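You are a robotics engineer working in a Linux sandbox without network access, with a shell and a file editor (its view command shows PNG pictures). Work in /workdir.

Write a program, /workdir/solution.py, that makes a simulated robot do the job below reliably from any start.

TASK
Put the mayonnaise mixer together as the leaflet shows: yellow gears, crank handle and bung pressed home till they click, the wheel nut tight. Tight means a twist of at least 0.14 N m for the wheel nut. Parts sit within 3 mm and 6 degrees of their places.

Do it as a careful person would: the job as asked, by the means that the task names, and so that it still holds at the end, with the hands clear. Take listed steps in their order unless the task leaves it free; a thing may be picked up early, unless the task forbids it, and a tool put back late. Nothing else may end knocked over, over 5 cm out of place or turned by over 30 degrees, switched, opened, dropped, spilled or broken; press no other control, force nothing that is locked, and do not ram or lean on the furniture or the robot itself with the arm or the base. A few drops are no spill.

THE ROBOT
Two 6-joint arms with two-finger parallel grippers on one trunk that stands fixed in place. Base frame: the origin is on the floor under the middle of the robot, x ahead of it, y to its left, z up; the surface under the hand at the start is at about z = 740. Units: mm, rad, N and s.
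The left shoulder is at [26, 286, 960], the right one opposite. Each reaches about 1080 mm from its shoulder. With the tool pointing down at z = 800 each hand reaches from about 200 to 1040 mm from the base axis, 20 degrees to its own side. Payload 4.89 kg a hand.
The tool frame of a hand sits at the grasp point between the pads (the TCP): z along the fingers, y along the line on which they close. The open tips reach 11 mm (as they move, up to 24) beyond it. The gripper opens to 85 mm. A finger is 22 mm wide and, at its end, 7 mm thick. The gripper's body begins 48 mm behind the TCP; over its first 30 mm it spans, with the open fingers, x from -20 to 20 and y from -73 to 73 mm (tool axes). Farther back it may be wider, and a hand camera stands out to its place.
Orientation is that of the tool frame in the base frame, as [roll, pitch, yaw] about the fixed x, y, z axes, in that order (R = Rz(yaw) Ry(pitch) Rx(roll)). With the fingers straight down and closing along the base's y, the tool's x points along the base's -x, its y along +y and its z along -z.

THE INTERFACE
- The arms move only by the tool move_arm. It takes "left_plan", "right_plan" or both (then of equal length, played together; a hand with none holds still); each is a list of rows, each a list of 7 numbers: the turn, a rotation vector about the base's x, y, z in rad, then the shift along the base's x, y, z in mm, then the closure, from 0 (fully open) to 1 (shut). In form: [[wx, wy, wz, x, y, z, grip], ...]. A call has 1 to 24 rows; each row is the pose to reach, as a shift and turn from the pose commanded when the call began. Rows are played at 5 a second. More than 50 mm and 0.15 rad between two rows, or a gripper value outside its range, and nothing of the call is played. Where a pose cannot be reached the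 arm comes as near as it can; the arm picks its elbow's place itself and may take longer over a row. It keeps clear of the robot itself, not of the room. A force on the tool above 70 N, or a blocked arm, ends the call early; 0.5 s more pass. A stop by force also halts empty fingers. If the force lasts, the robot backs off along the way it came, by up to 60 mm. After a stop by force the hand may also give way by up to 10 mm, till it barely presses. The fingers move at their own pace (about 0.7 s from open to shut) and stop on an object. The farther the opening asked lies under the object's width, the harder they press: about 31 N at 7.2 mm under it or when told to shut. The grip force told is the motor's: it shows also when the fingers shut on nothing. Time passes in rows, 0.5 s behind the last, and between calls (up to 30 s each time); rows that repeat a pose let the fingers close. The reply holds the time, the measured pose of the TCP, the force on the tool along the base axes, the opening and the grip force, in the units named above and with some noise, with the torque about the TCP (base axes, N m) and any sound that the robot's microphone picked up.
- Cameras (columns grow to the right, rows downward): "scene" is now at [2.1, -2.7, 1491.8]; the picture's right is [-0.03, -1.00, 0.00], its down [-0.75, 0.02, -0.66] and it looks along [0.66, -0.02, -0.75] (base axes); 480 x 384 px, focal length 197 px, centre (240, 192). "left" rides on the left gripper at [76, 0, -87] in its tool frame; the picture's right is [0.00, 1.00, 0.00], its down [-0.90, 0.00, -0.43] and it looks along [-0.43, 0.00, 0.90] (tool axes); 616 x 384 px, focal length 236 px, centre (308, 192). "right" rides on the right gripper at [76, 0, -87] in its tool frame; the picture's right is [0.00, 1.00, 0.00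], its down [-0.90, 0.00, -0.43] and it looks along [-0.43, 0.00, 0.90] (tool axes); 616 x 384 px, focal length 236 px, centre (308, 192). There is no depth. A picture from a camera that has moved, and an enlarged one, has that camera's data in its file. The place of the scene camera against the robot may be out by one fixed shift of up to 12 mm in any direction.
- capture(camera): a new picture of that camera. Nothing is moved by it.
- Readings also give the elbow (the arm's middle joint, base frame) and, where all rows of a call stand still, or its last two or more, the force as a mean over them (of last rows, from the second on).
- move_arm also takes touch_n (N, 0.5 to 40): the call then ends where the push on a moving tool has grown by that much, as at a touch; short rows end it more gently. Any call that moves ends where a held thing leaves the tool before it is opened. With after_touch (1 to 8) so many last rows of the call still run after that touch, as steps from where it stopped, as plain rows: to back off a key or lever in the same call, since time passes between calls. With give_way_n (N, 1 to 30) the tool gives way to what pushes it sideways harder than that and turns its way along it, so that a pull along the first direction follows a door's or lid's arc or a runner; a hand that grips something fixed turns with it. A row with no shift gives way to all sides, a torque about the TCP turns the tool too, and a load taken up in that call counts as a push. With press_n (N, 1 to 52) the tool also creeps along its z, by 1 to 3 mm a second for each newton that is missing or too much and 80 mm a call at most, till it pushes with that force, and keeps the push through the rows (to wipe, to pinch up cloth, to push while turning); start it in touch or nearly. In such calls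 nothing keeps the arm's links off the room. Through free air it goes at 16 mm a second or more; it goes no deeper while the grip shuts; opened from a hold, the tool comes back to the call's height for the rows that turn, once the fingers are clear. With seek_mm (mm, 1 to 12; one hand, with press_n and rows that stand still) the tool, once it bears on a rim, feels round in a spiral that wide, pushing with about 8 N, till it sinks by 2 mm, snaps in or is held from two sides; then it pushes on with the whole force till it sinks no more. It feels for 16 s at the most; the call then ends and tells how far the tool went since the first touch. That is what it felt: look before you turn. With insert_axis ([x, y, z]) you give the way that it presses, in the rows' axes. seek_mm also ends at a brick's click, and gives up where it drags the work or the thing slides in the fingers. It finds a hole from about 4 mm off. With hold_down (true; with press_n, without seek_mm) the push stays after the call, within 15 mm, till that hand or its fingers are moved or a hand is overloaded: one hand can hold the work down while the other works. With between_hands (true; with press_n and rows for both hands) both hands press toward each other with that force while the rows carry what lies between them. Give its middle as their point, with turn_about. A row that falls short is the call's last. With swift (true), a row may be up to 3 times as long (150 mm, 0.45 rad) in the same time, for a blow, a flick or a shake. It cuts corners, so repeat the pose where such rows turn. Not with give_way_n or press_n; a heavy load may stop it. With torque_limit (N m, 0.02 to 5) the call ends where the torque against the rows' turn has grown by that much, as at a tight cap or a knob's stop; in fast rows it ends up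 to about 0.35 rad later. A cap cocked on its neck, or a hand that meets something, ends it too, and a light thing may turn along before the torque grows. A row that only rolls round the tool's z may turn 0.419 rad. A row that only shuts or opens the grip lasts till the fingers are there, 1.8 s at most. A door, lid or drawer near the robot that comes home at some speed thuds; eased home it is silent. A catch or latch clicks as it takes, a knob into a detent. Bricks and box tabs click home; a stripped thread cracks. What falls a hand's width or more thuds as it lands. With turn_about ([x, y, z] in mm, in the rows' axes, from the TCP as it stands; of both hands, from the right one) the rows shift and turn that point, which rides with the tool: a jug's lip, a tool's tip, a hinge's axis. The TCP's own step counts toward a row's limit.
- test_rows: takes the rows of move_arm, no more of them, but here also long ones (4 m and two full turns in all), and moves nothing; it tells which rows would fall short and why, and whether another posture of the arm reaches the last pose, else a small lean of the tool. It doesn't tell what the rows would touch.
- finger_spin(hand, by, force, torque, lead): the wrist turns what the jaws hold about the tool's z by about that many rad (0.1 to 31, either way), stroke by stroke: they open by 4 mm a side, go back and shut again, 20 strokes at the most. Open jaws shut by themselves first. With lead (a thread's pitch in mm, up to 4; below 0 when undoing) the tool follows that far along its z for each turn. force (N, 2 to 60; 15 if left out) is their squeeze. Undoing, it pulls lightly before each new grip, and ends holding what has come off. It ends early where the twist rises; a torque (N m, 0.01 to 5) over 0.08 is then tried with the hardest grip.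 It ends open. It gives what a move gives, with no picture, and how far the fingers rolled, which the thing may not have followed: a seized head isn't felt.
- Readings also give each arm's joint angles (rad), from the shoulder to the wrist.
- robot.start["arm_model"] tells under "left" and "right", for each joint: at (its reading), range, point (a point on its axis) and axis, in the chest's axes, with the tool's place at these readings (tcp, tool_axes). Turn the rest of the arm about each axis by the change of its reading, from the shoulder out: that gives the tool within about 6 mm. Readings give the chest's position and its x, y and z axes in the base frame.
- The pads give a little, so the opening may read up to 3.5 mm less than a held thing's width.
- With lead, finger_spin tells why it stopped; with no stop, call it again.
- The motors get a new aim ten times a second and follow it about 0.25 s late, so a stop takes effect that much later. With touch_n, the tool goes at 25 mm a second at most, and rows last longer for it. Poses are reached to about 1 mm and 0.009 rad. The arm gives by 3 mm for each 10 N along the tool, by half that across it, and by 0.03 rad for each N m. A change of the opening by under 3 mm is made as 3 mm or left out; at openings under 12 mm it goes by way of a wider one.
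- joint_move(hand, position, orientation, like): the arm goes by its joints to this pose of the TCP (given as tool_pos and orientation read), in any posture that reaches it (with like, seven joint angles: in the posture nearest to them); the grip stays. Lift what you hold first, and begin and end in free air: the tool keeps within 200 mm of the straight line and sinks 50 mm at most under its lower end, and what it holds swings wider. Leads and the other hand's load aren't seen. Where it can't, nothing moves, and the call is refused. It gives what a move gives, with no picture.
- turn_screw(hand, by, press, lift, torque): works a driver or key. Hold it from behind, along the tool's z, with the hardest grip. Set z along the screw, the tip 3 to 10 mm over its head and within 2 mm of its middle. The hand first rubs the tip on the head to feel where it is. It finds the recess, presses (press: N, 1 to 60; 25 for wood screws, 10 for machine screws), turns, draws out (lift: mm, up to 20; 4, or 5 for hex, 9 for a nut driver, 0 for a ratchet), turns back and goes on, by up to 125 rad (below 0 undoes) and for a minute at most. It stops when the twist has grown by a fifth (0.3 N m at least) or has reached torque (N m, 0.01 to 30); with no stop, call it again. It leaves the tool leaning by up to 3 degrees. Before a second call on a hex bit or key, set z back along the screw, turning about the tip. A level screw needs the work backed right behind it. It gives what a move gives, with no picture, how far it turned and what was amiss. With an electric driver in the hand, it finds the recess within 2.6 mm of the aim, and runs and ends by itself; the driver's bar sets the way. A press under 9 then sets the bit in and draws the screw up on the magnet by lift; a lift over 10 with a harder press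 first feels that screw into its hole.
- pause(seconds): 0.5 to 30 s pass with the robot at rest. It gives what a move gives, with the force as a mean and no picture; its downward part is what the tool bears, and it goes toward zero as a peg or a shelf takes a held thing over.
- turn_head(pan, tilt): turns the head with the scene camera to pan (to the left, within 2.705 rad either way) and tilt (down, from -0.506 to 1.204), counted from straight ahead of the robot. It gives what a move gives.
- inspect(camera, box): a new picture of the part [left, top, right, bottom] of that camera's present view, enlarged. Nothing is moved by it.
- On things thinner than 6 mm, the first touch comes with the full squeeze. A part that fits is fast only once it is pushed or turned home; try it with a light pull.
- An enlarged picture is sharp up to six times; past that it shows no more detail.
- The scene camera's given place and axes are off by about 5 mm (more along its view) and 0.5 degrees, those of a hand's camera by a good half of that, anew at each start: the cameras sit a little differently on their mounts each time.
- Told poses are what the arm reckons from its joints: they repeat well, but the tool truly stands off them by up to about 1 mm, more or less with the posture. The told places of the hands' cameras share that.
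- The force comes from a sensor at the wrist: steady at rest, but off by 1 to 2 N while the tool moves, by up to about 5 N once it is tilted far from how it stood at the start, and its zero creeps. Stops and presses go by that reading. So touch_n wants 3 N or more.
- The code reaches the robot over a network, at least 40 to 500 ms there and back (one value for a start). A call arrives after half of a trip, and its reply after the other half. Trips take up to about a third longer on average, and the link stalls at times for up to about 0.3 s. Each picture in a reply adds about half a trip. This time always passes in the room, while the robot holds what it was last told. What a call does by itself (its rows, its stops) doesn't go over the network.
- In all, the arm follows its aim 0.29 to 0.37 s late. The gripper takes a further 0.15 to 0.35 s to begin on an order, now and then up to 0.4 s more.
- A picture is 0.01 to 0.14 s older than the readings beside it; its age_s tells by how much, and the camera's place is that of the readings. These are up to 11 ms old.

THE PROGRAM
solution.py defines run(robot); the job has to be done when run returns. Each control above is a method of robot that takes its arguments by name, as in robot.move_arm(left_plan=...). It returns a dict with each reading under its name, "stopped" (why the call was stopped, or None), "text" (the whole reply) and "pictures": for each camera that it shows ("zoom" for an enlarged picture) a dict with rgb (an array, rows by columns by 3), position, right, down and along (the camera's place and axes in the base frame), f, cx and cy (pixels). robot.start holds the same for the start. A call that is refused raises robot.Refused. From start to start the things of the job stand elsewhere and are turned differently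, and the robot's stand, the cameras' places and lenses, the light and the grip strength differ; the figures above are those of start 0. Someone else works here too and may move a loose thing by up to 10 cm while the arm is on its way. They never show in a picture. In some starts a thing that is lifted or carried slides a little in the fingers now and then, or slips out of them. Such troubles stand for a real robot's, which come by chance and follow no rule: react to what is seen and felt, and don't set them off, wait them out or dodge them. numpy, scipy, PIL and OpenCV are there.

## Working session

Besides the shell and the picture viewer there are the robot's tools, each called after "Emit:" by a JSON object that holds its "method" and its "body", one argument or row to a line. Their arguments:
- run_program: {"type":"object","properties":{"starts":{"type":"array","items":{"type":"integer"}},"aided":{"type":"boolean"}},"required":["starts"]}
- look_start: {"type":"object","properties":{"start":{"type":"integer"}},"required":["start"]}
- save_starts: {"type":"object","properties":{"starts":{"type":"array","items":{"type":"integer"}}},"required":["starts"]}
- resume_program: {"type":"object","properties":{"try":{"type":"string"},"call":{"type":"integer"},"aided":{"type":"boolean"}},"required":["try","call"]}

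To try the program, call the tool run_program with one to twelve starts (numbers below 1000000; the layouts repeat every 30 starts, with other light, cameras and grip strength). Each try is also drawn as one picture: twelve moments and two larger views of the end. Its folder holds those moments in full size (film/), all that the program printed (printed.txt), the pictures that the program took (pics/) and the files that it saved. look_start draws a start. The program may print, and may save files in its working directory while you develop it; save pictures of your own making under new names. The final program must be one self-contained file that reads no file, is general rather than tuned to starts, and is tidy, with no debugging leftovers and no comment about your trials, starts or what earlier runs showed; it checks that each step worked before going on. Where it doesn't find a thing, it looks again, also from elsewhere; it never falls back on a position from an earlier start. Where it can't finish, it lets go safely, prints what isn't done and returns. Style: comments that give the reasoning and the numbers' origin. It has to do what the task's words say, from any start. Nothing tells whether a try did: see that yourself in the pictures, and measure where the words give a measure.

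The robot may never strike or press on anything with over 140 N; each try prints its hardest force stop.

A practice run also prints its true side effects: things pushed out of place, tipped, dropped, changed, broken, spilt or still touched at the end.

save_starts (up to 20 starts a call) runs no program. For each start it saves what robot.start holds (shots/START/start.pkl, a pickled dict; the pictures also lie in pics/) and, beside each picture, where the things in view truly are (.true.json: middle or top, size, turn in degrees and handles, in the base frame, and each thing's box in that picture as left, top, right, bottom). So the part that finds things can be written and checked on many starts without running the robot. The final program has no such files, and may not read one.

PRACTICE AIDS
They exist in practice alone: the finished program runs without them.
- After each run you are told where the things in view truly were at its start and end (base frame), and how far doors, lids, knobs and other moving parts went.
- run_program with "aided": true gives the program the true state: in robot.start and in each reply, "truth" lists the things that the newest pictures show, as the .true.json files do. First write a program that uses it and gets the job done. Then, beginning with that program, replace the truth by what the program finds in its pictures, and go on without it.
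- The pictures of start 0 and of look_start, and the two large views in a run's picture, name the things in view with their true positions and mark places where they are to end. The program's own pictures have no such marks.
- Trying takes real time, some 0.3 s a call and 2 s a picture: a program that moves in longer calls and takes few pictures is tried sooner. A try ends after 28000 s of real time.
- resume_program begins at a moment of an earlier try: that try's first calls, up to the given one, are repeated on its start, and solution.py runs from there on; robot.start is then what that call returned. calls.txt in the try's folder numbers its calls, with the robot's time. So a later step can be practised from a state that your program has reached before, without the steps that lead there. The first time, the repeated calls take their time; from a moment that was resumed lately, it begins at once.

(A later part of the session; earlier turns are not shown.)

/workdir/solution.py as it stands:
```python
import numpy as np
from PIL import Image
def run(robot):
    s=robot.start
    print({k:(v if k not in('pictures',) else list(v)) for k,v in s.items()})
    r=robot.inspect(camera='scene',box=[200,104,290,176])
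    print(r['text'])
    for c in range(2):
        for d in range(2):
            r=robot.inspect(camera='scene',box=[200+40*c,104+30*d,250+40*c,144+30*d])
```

View /workdir/tmp/starts0.png

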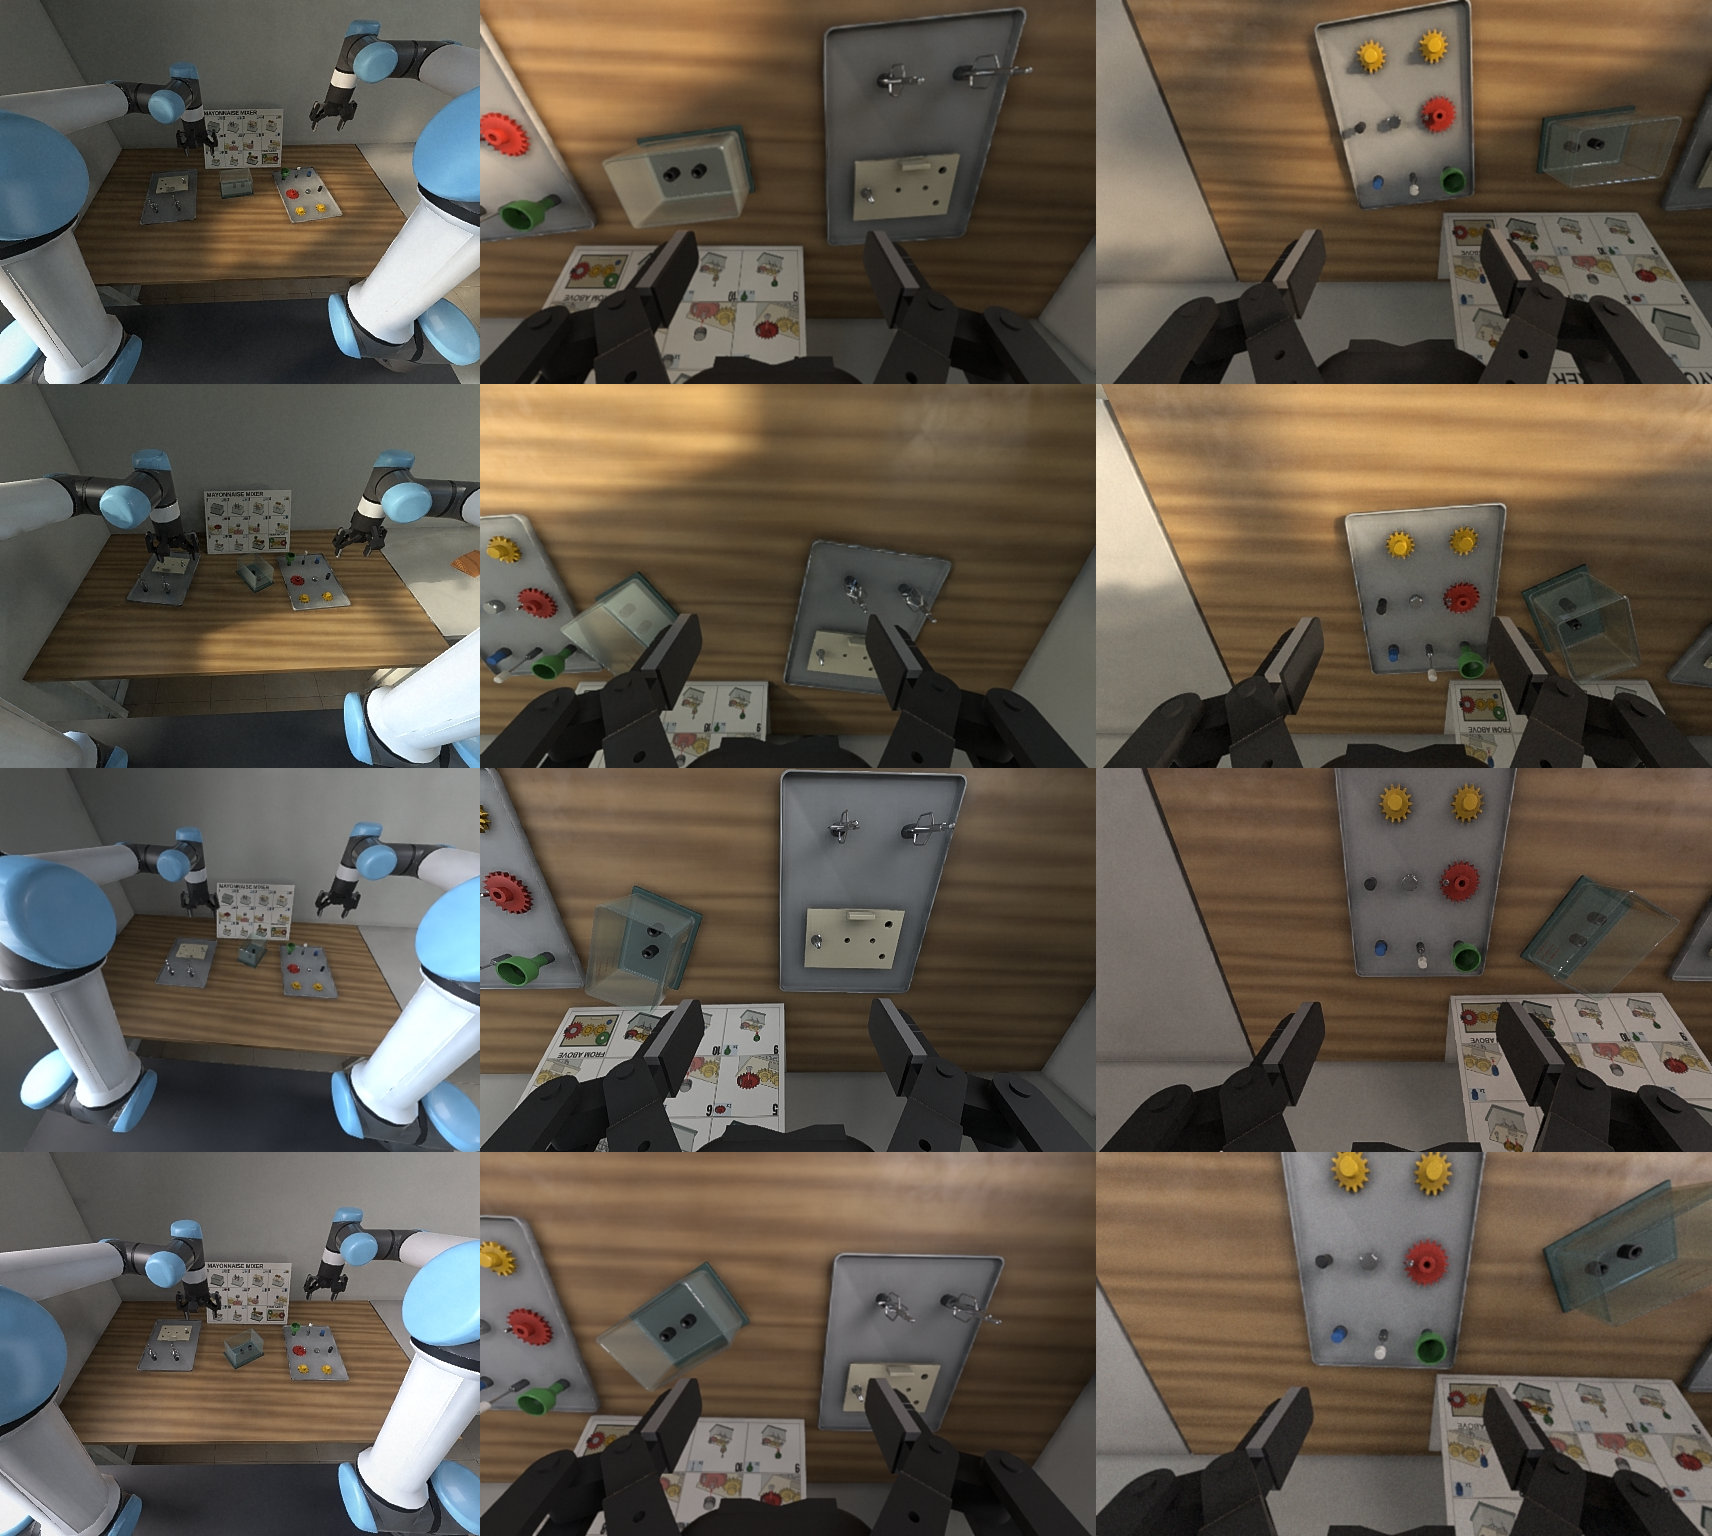

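View /workdir/tmp/starts4.png

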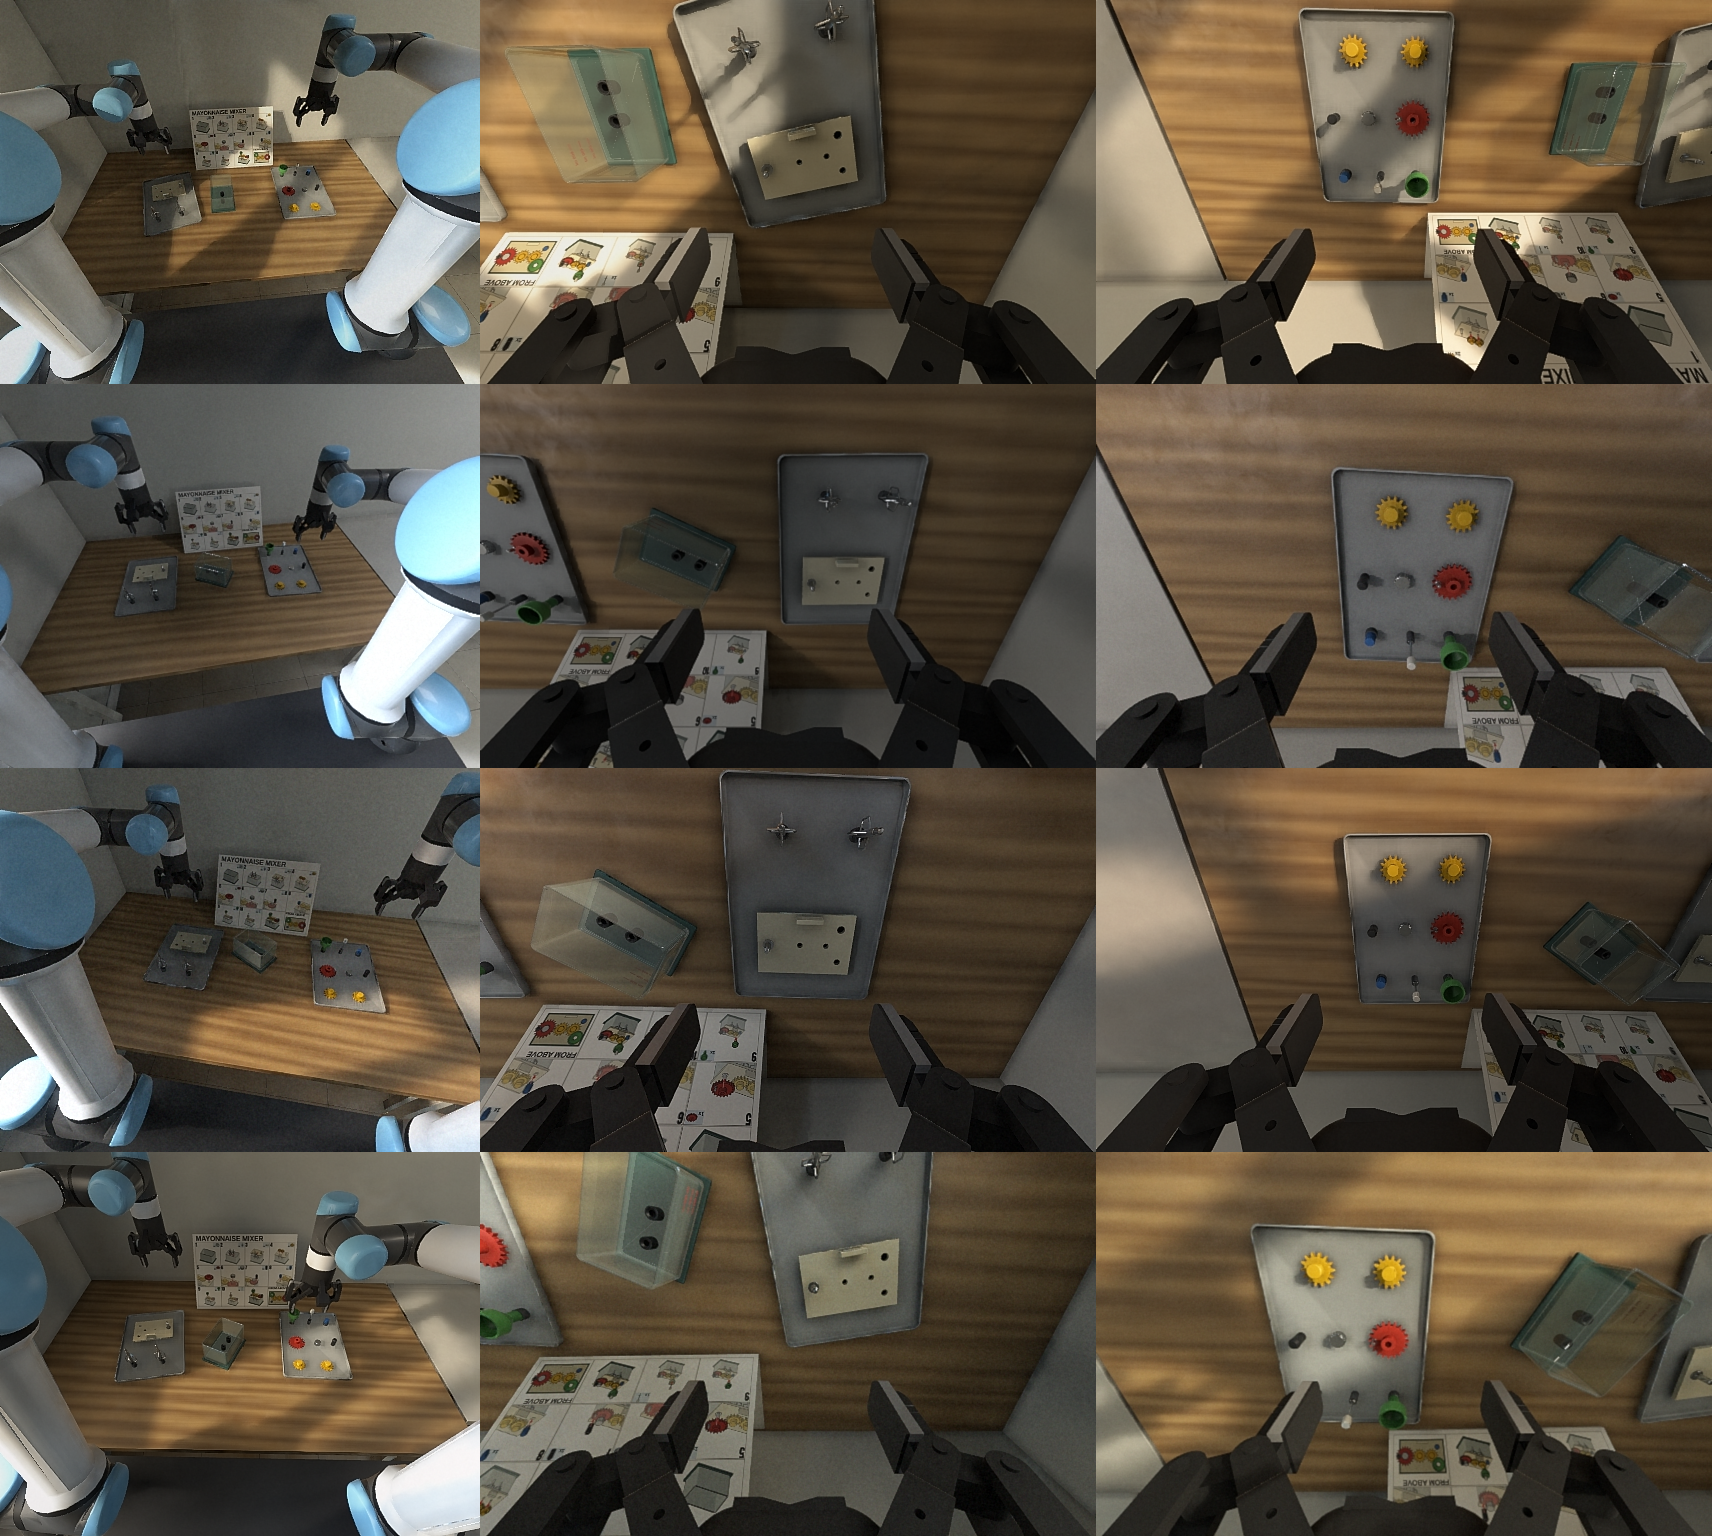

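View /workdir/tmp/starts8.png

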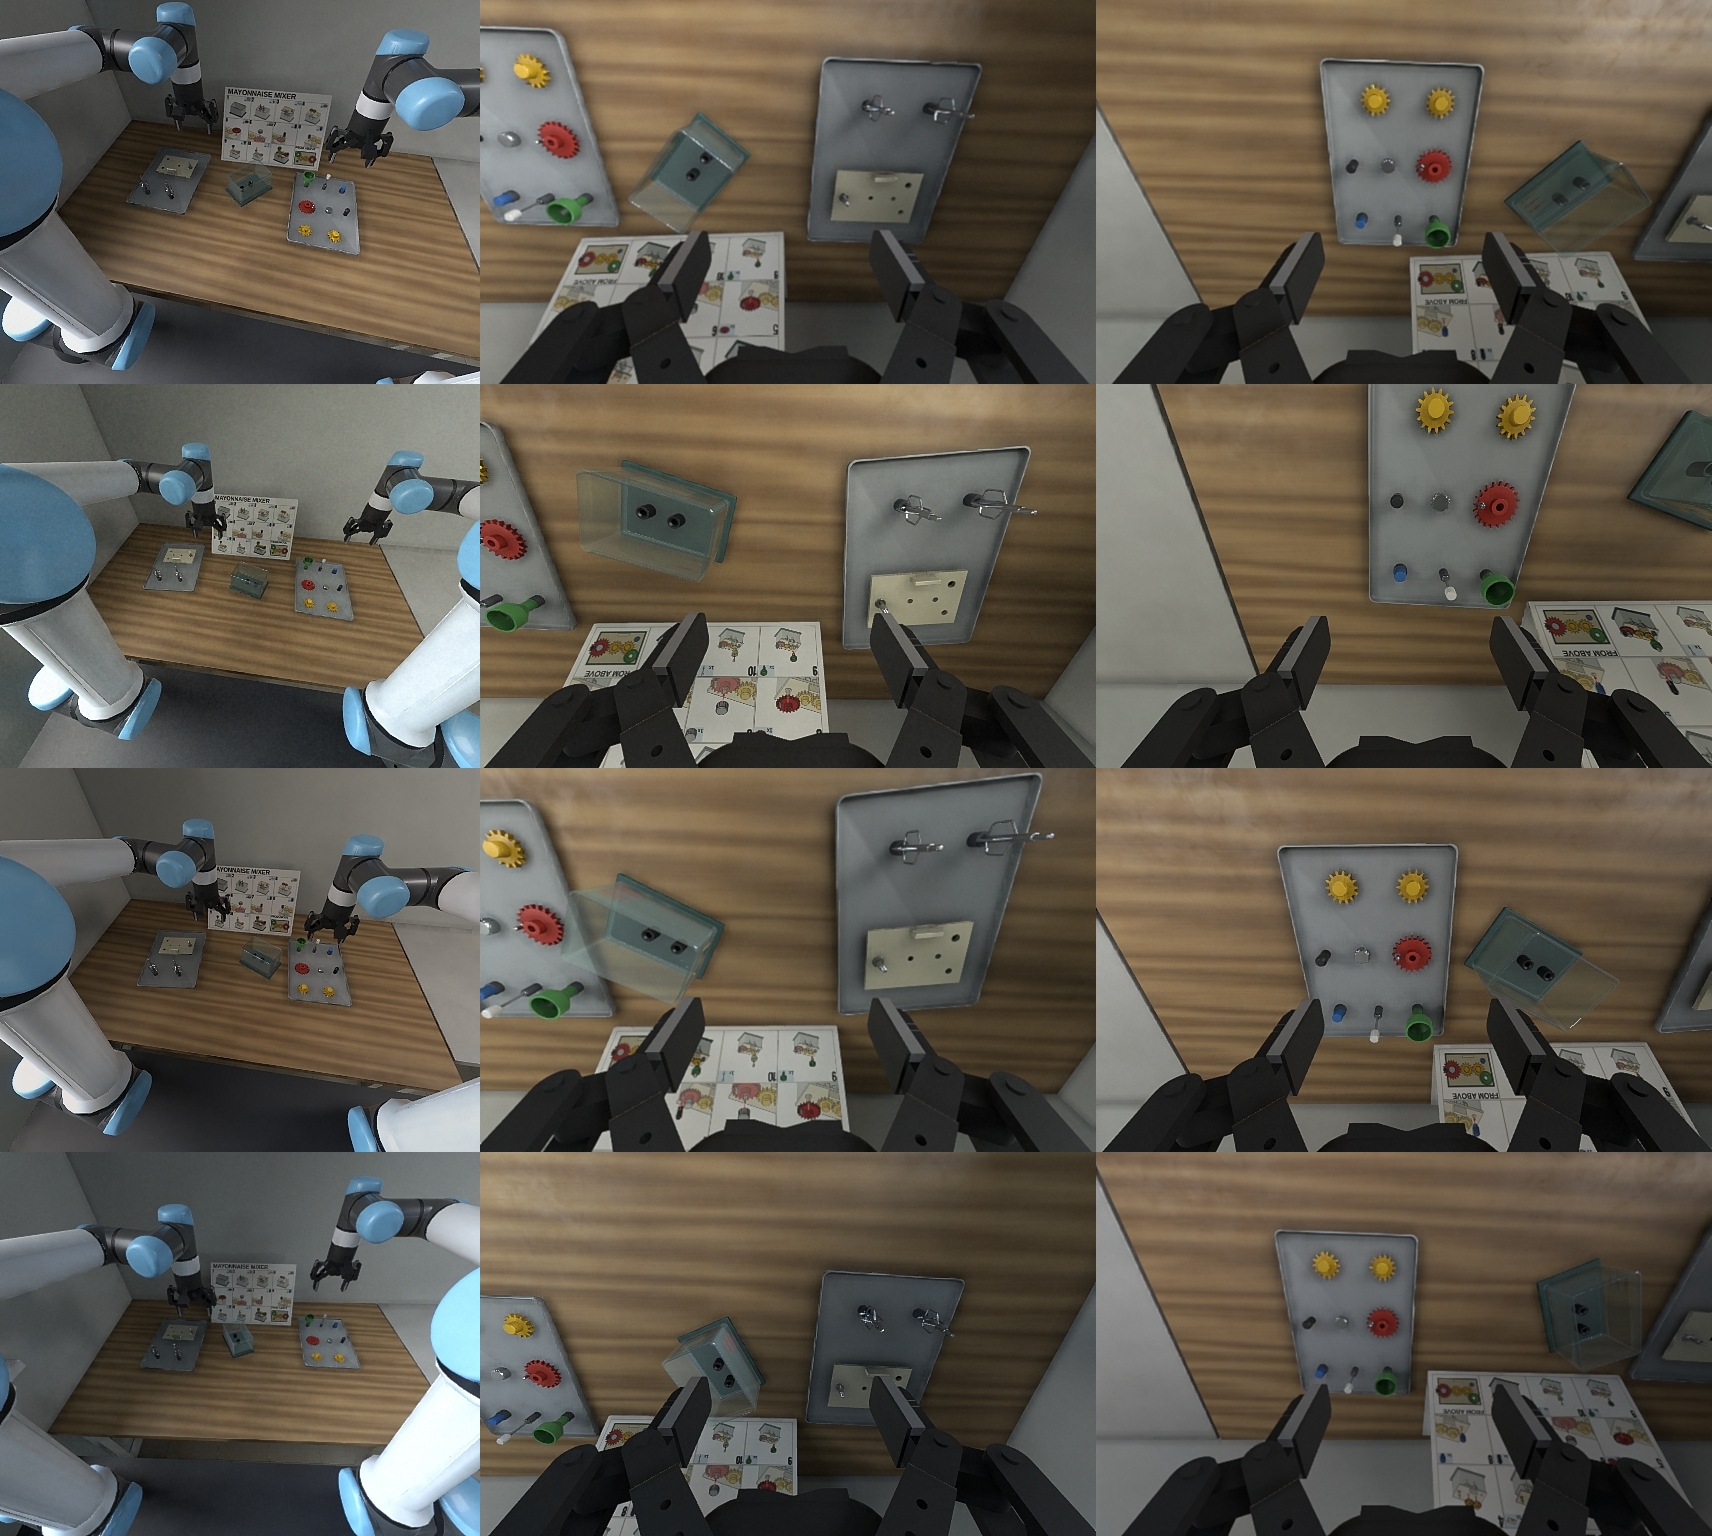

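```bash
cd /workdir; cat > dev/lib.py <<'E'
import numpy as np, pickle, time
from scipy.spatial.transform import Rotation as Rot
def Rz(a): return Rot.from_euler('z',a).as_matrix()
def Ry(a): return Rot.from_euler('y',a).as_matrix()
DOWN=np.diag([-1.,1,-1])
def down(yaw,pitch=0): return Rz(yaw)@Ry(-pitch)@DOWN
CAM=np.array([76.,0,-87]); ALONG=np.array([-.43,0,.903])
class B:
    def __init__(s,robot):
        s.r=robot; s.last=robot.start; s.cmd={}; s.g={}
        for h in('left','right'):
            s.cmd[h]=s.pose(h); s.g[h]=0
    def pose(s,h):
        return np.array(s.last[h+'_tool_pos']),Rot.from_euler('xyz',s.last[h+'_orientation']).as_matrix()
    def go(s,h,p,R=None,g=None,step=45,**kw):
        p0,R0=s.cmd[h]
        if R is None:R=R0
        if g is None:g=s.g[h]
        w=Rot.from_matrix(R@R0.T).as_rotvec(); d=np.array(p,float)-p0
        n=int(max(1,np.ceil(np.linalg.norm(d)/step),np.ceil(np.linalg.norm(w)/.14)))
        if n>24:
            s.go(h,p0+d/2,Rot.from_rotvec(w/2).as_matrix()@R0,g,step,**kw); return s.go(h,p,R,g,step,**kw)
        rows=[[*(w*k/n),*(d*k/n),g] for k in range(1,n+1)]
        s.last=s.r.move_arm(**{h+'_plan':[[float(v) for v in r] for r in rows]},**kw)
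        s.cmd[h]=(np.array(p,float),R); s.g[h]=g
        if s.last['stopped']: print('STOP',s.last['stopped']); s.cmd[h]=s.pose(h)
        return s.last
    def view(s,h,t,R,dist):
        c=np.array(t)-R@ALONG*dist
        return s.go(h,c-R@CAM,R)
    def zoom(s,h,t,mm,name=None):
        pic=s.last['pictures'][h] if h in s.last.get('pictures',{}) else s.r.capture(camera=h)['pictures'][h]
        d=np.array(t)-pic['position']; z=d@pic['along']
        u=pic['cx']+pic['f']*(d@pic['right'])/z; v=pic['cy']+pic['f']*(d@pic['down'])/z
        hw=max(mm*pic['f']/z/2,32); hh=hw; hw=hw*616/384
        box=[int(max(0,u-hw)),int(max(0,v-hh)),int(min(616,u+hw)),int(min(384,v+hh))]
        r=s.r.inspect(camera=h,box=box)
        if name: pickle.dump(r['pictures']['zoom'],open(name+'.pkl','wb'))
        return r
E
cat dev/lib.py > solution.py; cat >> solution.py <<'E'
def run(robot):
    b=B(robot)
    T={}
    for t in robot.start['truth']: T.setdefault(t['name'],[]).append(np.array(t['centre']))
    r=b.go('left',[560,380,1050]); print(r['text'],list(r['pictures']))
    L=T['mixer leaflet'][0]
    b.go('right',[600,-100,1050])
    r=b.view('right',L+[-40,0,0],down(0,.7),330)
    for y in (100,-100):
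        for dz,dx in((60,0),(-5,-25),(-80,-50)):
            b.zoom('right',L+[dx-25,y,dz],130)
    b.go('right',[600,-100,1050],down(0))
    J=T['mixer jar'][0]
    b.view('right',J,down(0,-.44),260); b.zoom('right',J,150,'jar_top')
    b.view('right',J,down(0,.5),280); b.zoom('right',J,150,'jar_side')
    b.go('right',[500,-200,1000],down(0))
    for n,mm in(('small gear',60),('crank wheel',80),('wheel nut',50),('crank handle',50),('lid bung',50),('dripper needle',100),('oil dripper',90)):
        p=T[n][0]
        b.view('right',p,down(0,.55),270); b.zoom('right',p,mm,n.replace(' ','_')+'_side')
    for n,mm in(('small gear',60),('crank wheel',80),('wheel nut',50),('crank handle',50),('oil dripper',90)):
        p=T[n][0]
        b.view('right',p,down(0,-.2),220); b.zoom('right',p,mm,n.replace(' ','_')+'_top')
    p=T['mixer beater'][1]
    b.view('left',p,down(0,.65),260); b.zoom('left',p,120,'beater_side')
    b.zoom('left',p+[0,0,35],40,'beater_side_top')
    b.zoom('left',p+[0,0,-35],40,'beater_side_bot')
    b.go('left',[500,300,1000],down(0))
    b.view('left',p,down(0,-.44),230); b.zoom('left',p,60,'beater_top')
    p=T['mixer lid'][0]
    b.view('left',p,down(0,-.44),250); b.zoom('left',p,120,'lid_top')
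    b.view('left',p,down(0,.45),330); b.zoom('left',p,120,'lid_side')
E
```

```text
(no output)
```

Emit:
{"method": "run_program", "body": {
  "starts": [0],
  "aided": true
}}

```text
start 0: the program ran to its end; ended at 52 s after 76 calls; force stops 0; side effects: none; picture: runs/003_start0/film.png
truly, at the start (base frame, mm): mixer jar middle [685.0, -4.0, 786.0], turned 97.0 degrees; mixer beater middle [554.0, 364.0, 795.0], turned -85.0 degrees; mixer beater middle [563.0, 264.0, 795.0], turned -85.0 degrees; mixer lid middle [719.0, 318.0, 768.0], turned -85.0 degrees; crank wheel middle [636.0, -280.0, 755.0], turned -82.0 degrees; oil dripper middle [743.0, -255.0, 775.0], turned -82.0 degrees; dripper needle middle [753.0, -324.0, 784.0], turned -82.0 degrees; small gear middle [532.0, -295.0, 755.0], turned -82.0 degrees; small gear middle [546.0, -394.0, 755.0], turned -82.0 degrees; wheel nut middle [647.0, -360.0, 751.0], turned -82.0 degrees; crank handle middle [655.0, -419.0, 760.0], turned -82.0 degrees; lid bung middle [763.0, -394.0, 758.0], turned -82.0 degrees; whisk tray middle [659.0, 313.0, 751.0], turned -85.0 degrees; gear tray middle [649.0, -339.0, 753.0], turned -82.0 degrees; mixer leaflet middle [937.0, -47.0, 873.0], turned -90.0 degrees
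truly, at the end (base frame, mm): mixer jar middle [685.0, -4.0, 786.0], turned 97.0 degrees; mixer beater middle [554.0, 364.0, 795.0], turned -85.0 degrees; mixer beater middle [563.0, 264.0, 795.0], turned -85.0 degrees; mixer lid middle [719.0, 318.0, 768.0], turned -85.0 degrees; crank wheel middle [636.0, -280.0, 755.0], turned -82.0 degrees; oil dripper middle [743.0, -255.0, 775.0], turned -82.0 degrees; dripper needle middle [753.0, -324.0, 784.0], turned -82.0 degrees; small gear middle [532.0, -295.0, 755.0], turned -82.0 degrees; small gear middle [546.0, -394.0, 755.0], turned -82.0 degrees; wheel nut middle [647.0, -360.0, 751.0], turned -82.0 degrees; crank handle middle [655.0, -419.0, 760.0], turned -82.0 degrees; lid bung middle [763.0, -394.0, 758.0], turned -82.0 degrees; gear tray middle [649.0, -339.0, 753.0], turned -82.0 degrees; whisk tray middle [659.0, 313.0, 751.0], turned -85.0 degrees; mixer leaflet middle [937.0, -47.0, 873.0], turned -90.0 degrees
time_s: 2.0
left_tool_pos: [559.6, 380.1, 1049.9]
left_orientation: [-3.138, 0.002, 3.141]
left_wrist_force: [0.4, 0.1, -0.1]
left_wrist_torque: [0.0, 0.05, 0.0]
left_width: 85.2
left_grip_force: 0.0
left_joint angles: [-0.194, 0.003, 0.0, 1.806, 1.813, 1.567, -0.194]
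left_elbow: [63.0, 413.1, 1385.2]
right_tool_pos: [658.3, -343.0, 1095.0]
right_orientation: [-3.14, -0.002, -3.14]
right_wrist_force: [-0.2, 0.1, 0.0]
right_wrist_torque: [-0.01, -0.04, 0.02]
right_width: 85.2
right_grip_force: 0.1
right_joint angles: [-0.096, 0.232, 0.0, 1.433, 1.663, 1.573, -0.098]
right_elbow: [158.1, -422.0, 1374.1]
left joints allow a turn about the tool's z of: [2.793, -3.142]
chest position: [-0.1, -0.0, 960.1]
chest axes: [[1.0, 0.0001, 0.0], [-0.0001, 1.0, -0.0001], [0.0, 0.0001, 1.0]]
head pan, tilt: [-0.031, 0.853] []
```

```bash
cd /workdir; ls runs/003_start0 runs/003_start0/pics | tr '\n' ' '; cat > dev/mont.py <<'E'
import sys,numpy as np
from PIL import Image,ImageDraw
def mont(files,out,cols=3,rot=True,scale=1,gain=True):
    ims=[]
    for f in files:
        im=Image.open(f).convert('RGB') if isinstance(f,str) else Image.fromarray(f)
        if rot: im=im.rotate(180)
        if gain:
            a=np.asarray(im).astype(float); a=a*min(2.5,240/max(1,np.percentile(a,99.5))); im=Image.fromarray(a.clip(0,255).astype('uint8'))
        if scale!=1: im=im.resize((int(im.width*scale),int(im.height*scale)),Image.LANCZOS)
        if isinstance(f,str): ImageDraw.Draw(im).text((2,2),f.split('/')[-1],fill=(255,0,255))
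        ims.append(im)
    w=max(i.width for i in ims);h=max(i.height for i in ims)
    M=Image.new('RGB',(w*min(cols,len(ims)),h*((len(ims)+cols-1)//cols)))
    for k,i in enumerate(ims): M.paste(i,(k%cols*w,k//cols*h))
    M.save(out)
if __name__=='__main__':
    mont(sys.argv[3:],sys.argv[1],int(sys.argv[2]))
E
ls runs/003_start0/pics/*zoom.png | head -6 | xargs python3 dev/mont.py tmp/m.png 2; cat runs/003_start0/calls.txt | head -20
```

```text
runs/003_start0: beater_side.pkl beater_side_bot.pkl beater_side_top.pkl beater_top.pkl calls.txt crank_handle_side.pkl crank_handle_top.pkl crank_wheel_side.pkl crank_wheel_top.pkl dripper_needle_side.pkl film film.png jar_side.pkl jar_top.pkl lid_bung_side.pkl lid_side.pkl lid_top.pkl oil_dripper_side.pkl oil_dripper_top.pkl pics printed.txt small_gear_side.pkl small_gear_top.pkl solution.py wheel_nut_side.pkl wheel_nut_top.pkl  runs/003_start0/pics: 000_left.json 000_left.png 000_right.json 000_right.png 000_scene.json 000_scene.png 005_right.json 005_right.png 006_zoom.json 006_zoom.png 007_right.json 007_right.png 008_zoom.json 008_zoom.png 009_right.json 009_right.png 010_zoom.json 010_zoom.png 011_right.json 011_right.png 012_zoom.json 012_zoom.png 013_right.json 013_right.png 014_zoom.json 014_zoom.png 015_right.json 015_right.png 016_zoom.json 016_zoom.png 020_right.json 020_right.png 021_zoom.json 021_zoom.png 023_right.json 023_right.png 024_zoom.json 024_zoom.png 028_right.json 028_right.png 029_zoom.json 029_zoom.png 031_right.json 031_right.png 032_zoom.json 032_zoom.png 035_right.json 035_right.png 036_zoom.json 036_zoom.png 038_right.json 038_right.png 039_zoom.json 039_zoom.png 041_right.json 041_right.png 042_zoom.json 042_zoom.png 045_right.json 045_right.png 046_zoom.json 046_zoom.png 048_right.json 048_right.png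 049_zoom.json 049_zoom.png 051_right.json 051_right.png 052_zoom.json 052_zoom.png 055_right.json 055_right.png 056_zoom.json 056_zoom.png 058_right.json 058_right.png 059_zoom.json 059_zoom.png 061_right.json 061_right.png 062_zoom.json 062_zoom.png 065_right.json 065_right.png 066_zoom.json 066_zoom.png 068_left.json 068_left.png 069_zoom.json 069_zoom.png 070_left.json 070_left.png 071_zoom.json 071_zoom.png 072_left.json 072_left.png 073_zoom.json 073_zoom.png 077_left.json 077_left.png 078_zoom.json 078_zoom.png 080_left.json 080_left.png 081_zoom.json 081_zoom.png 084_left.json 084_left.png 085_zoom.json 085_zoom.png 1 2.0 s move_arm
2 4.0 s move_arm
3 6.0 s move_arm
4 6.1 s capture
5 6.3 s inspect
6 6.5 s capture
7 6.7 s inspect
8 6.9 s capture
9 7.1 s inspect
10 7.3 s capture
11 7.5 s inspect
12 7.7 s capture
13 7.9 s inspect
14 8.1 s capture
15 8.3 s inspect
16 10.5 s move_arm
17 12.5 s move_arm
18 12.7 s capture
19 12.9 s inspect
20 15.1 s move_arm
```

View /workdir/tmp/m.png

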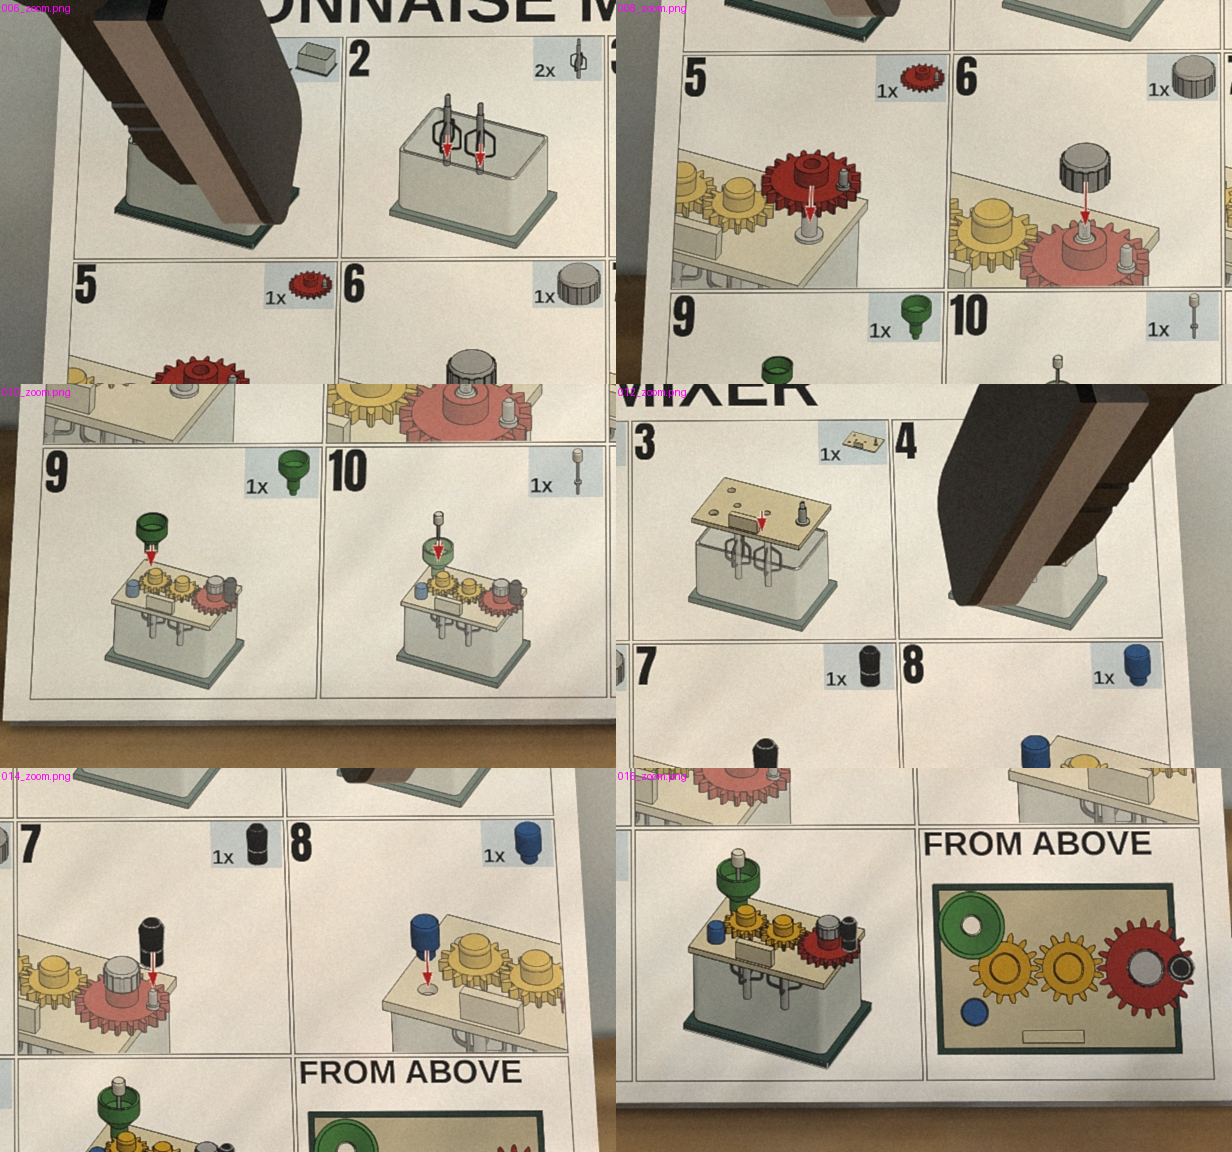

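```bash
cd /workdir; ls runs/003_start0/pics/*zoom.png | sed -n 7,20p | xargs python3 dev/mont.py tmp/m.png 3; ls runs/003_start0/pics/*zoom.png | sed -n 21,30p | xargs python3 dev/mont.py tmp/m2.png 3
```

```text
(no output)
```

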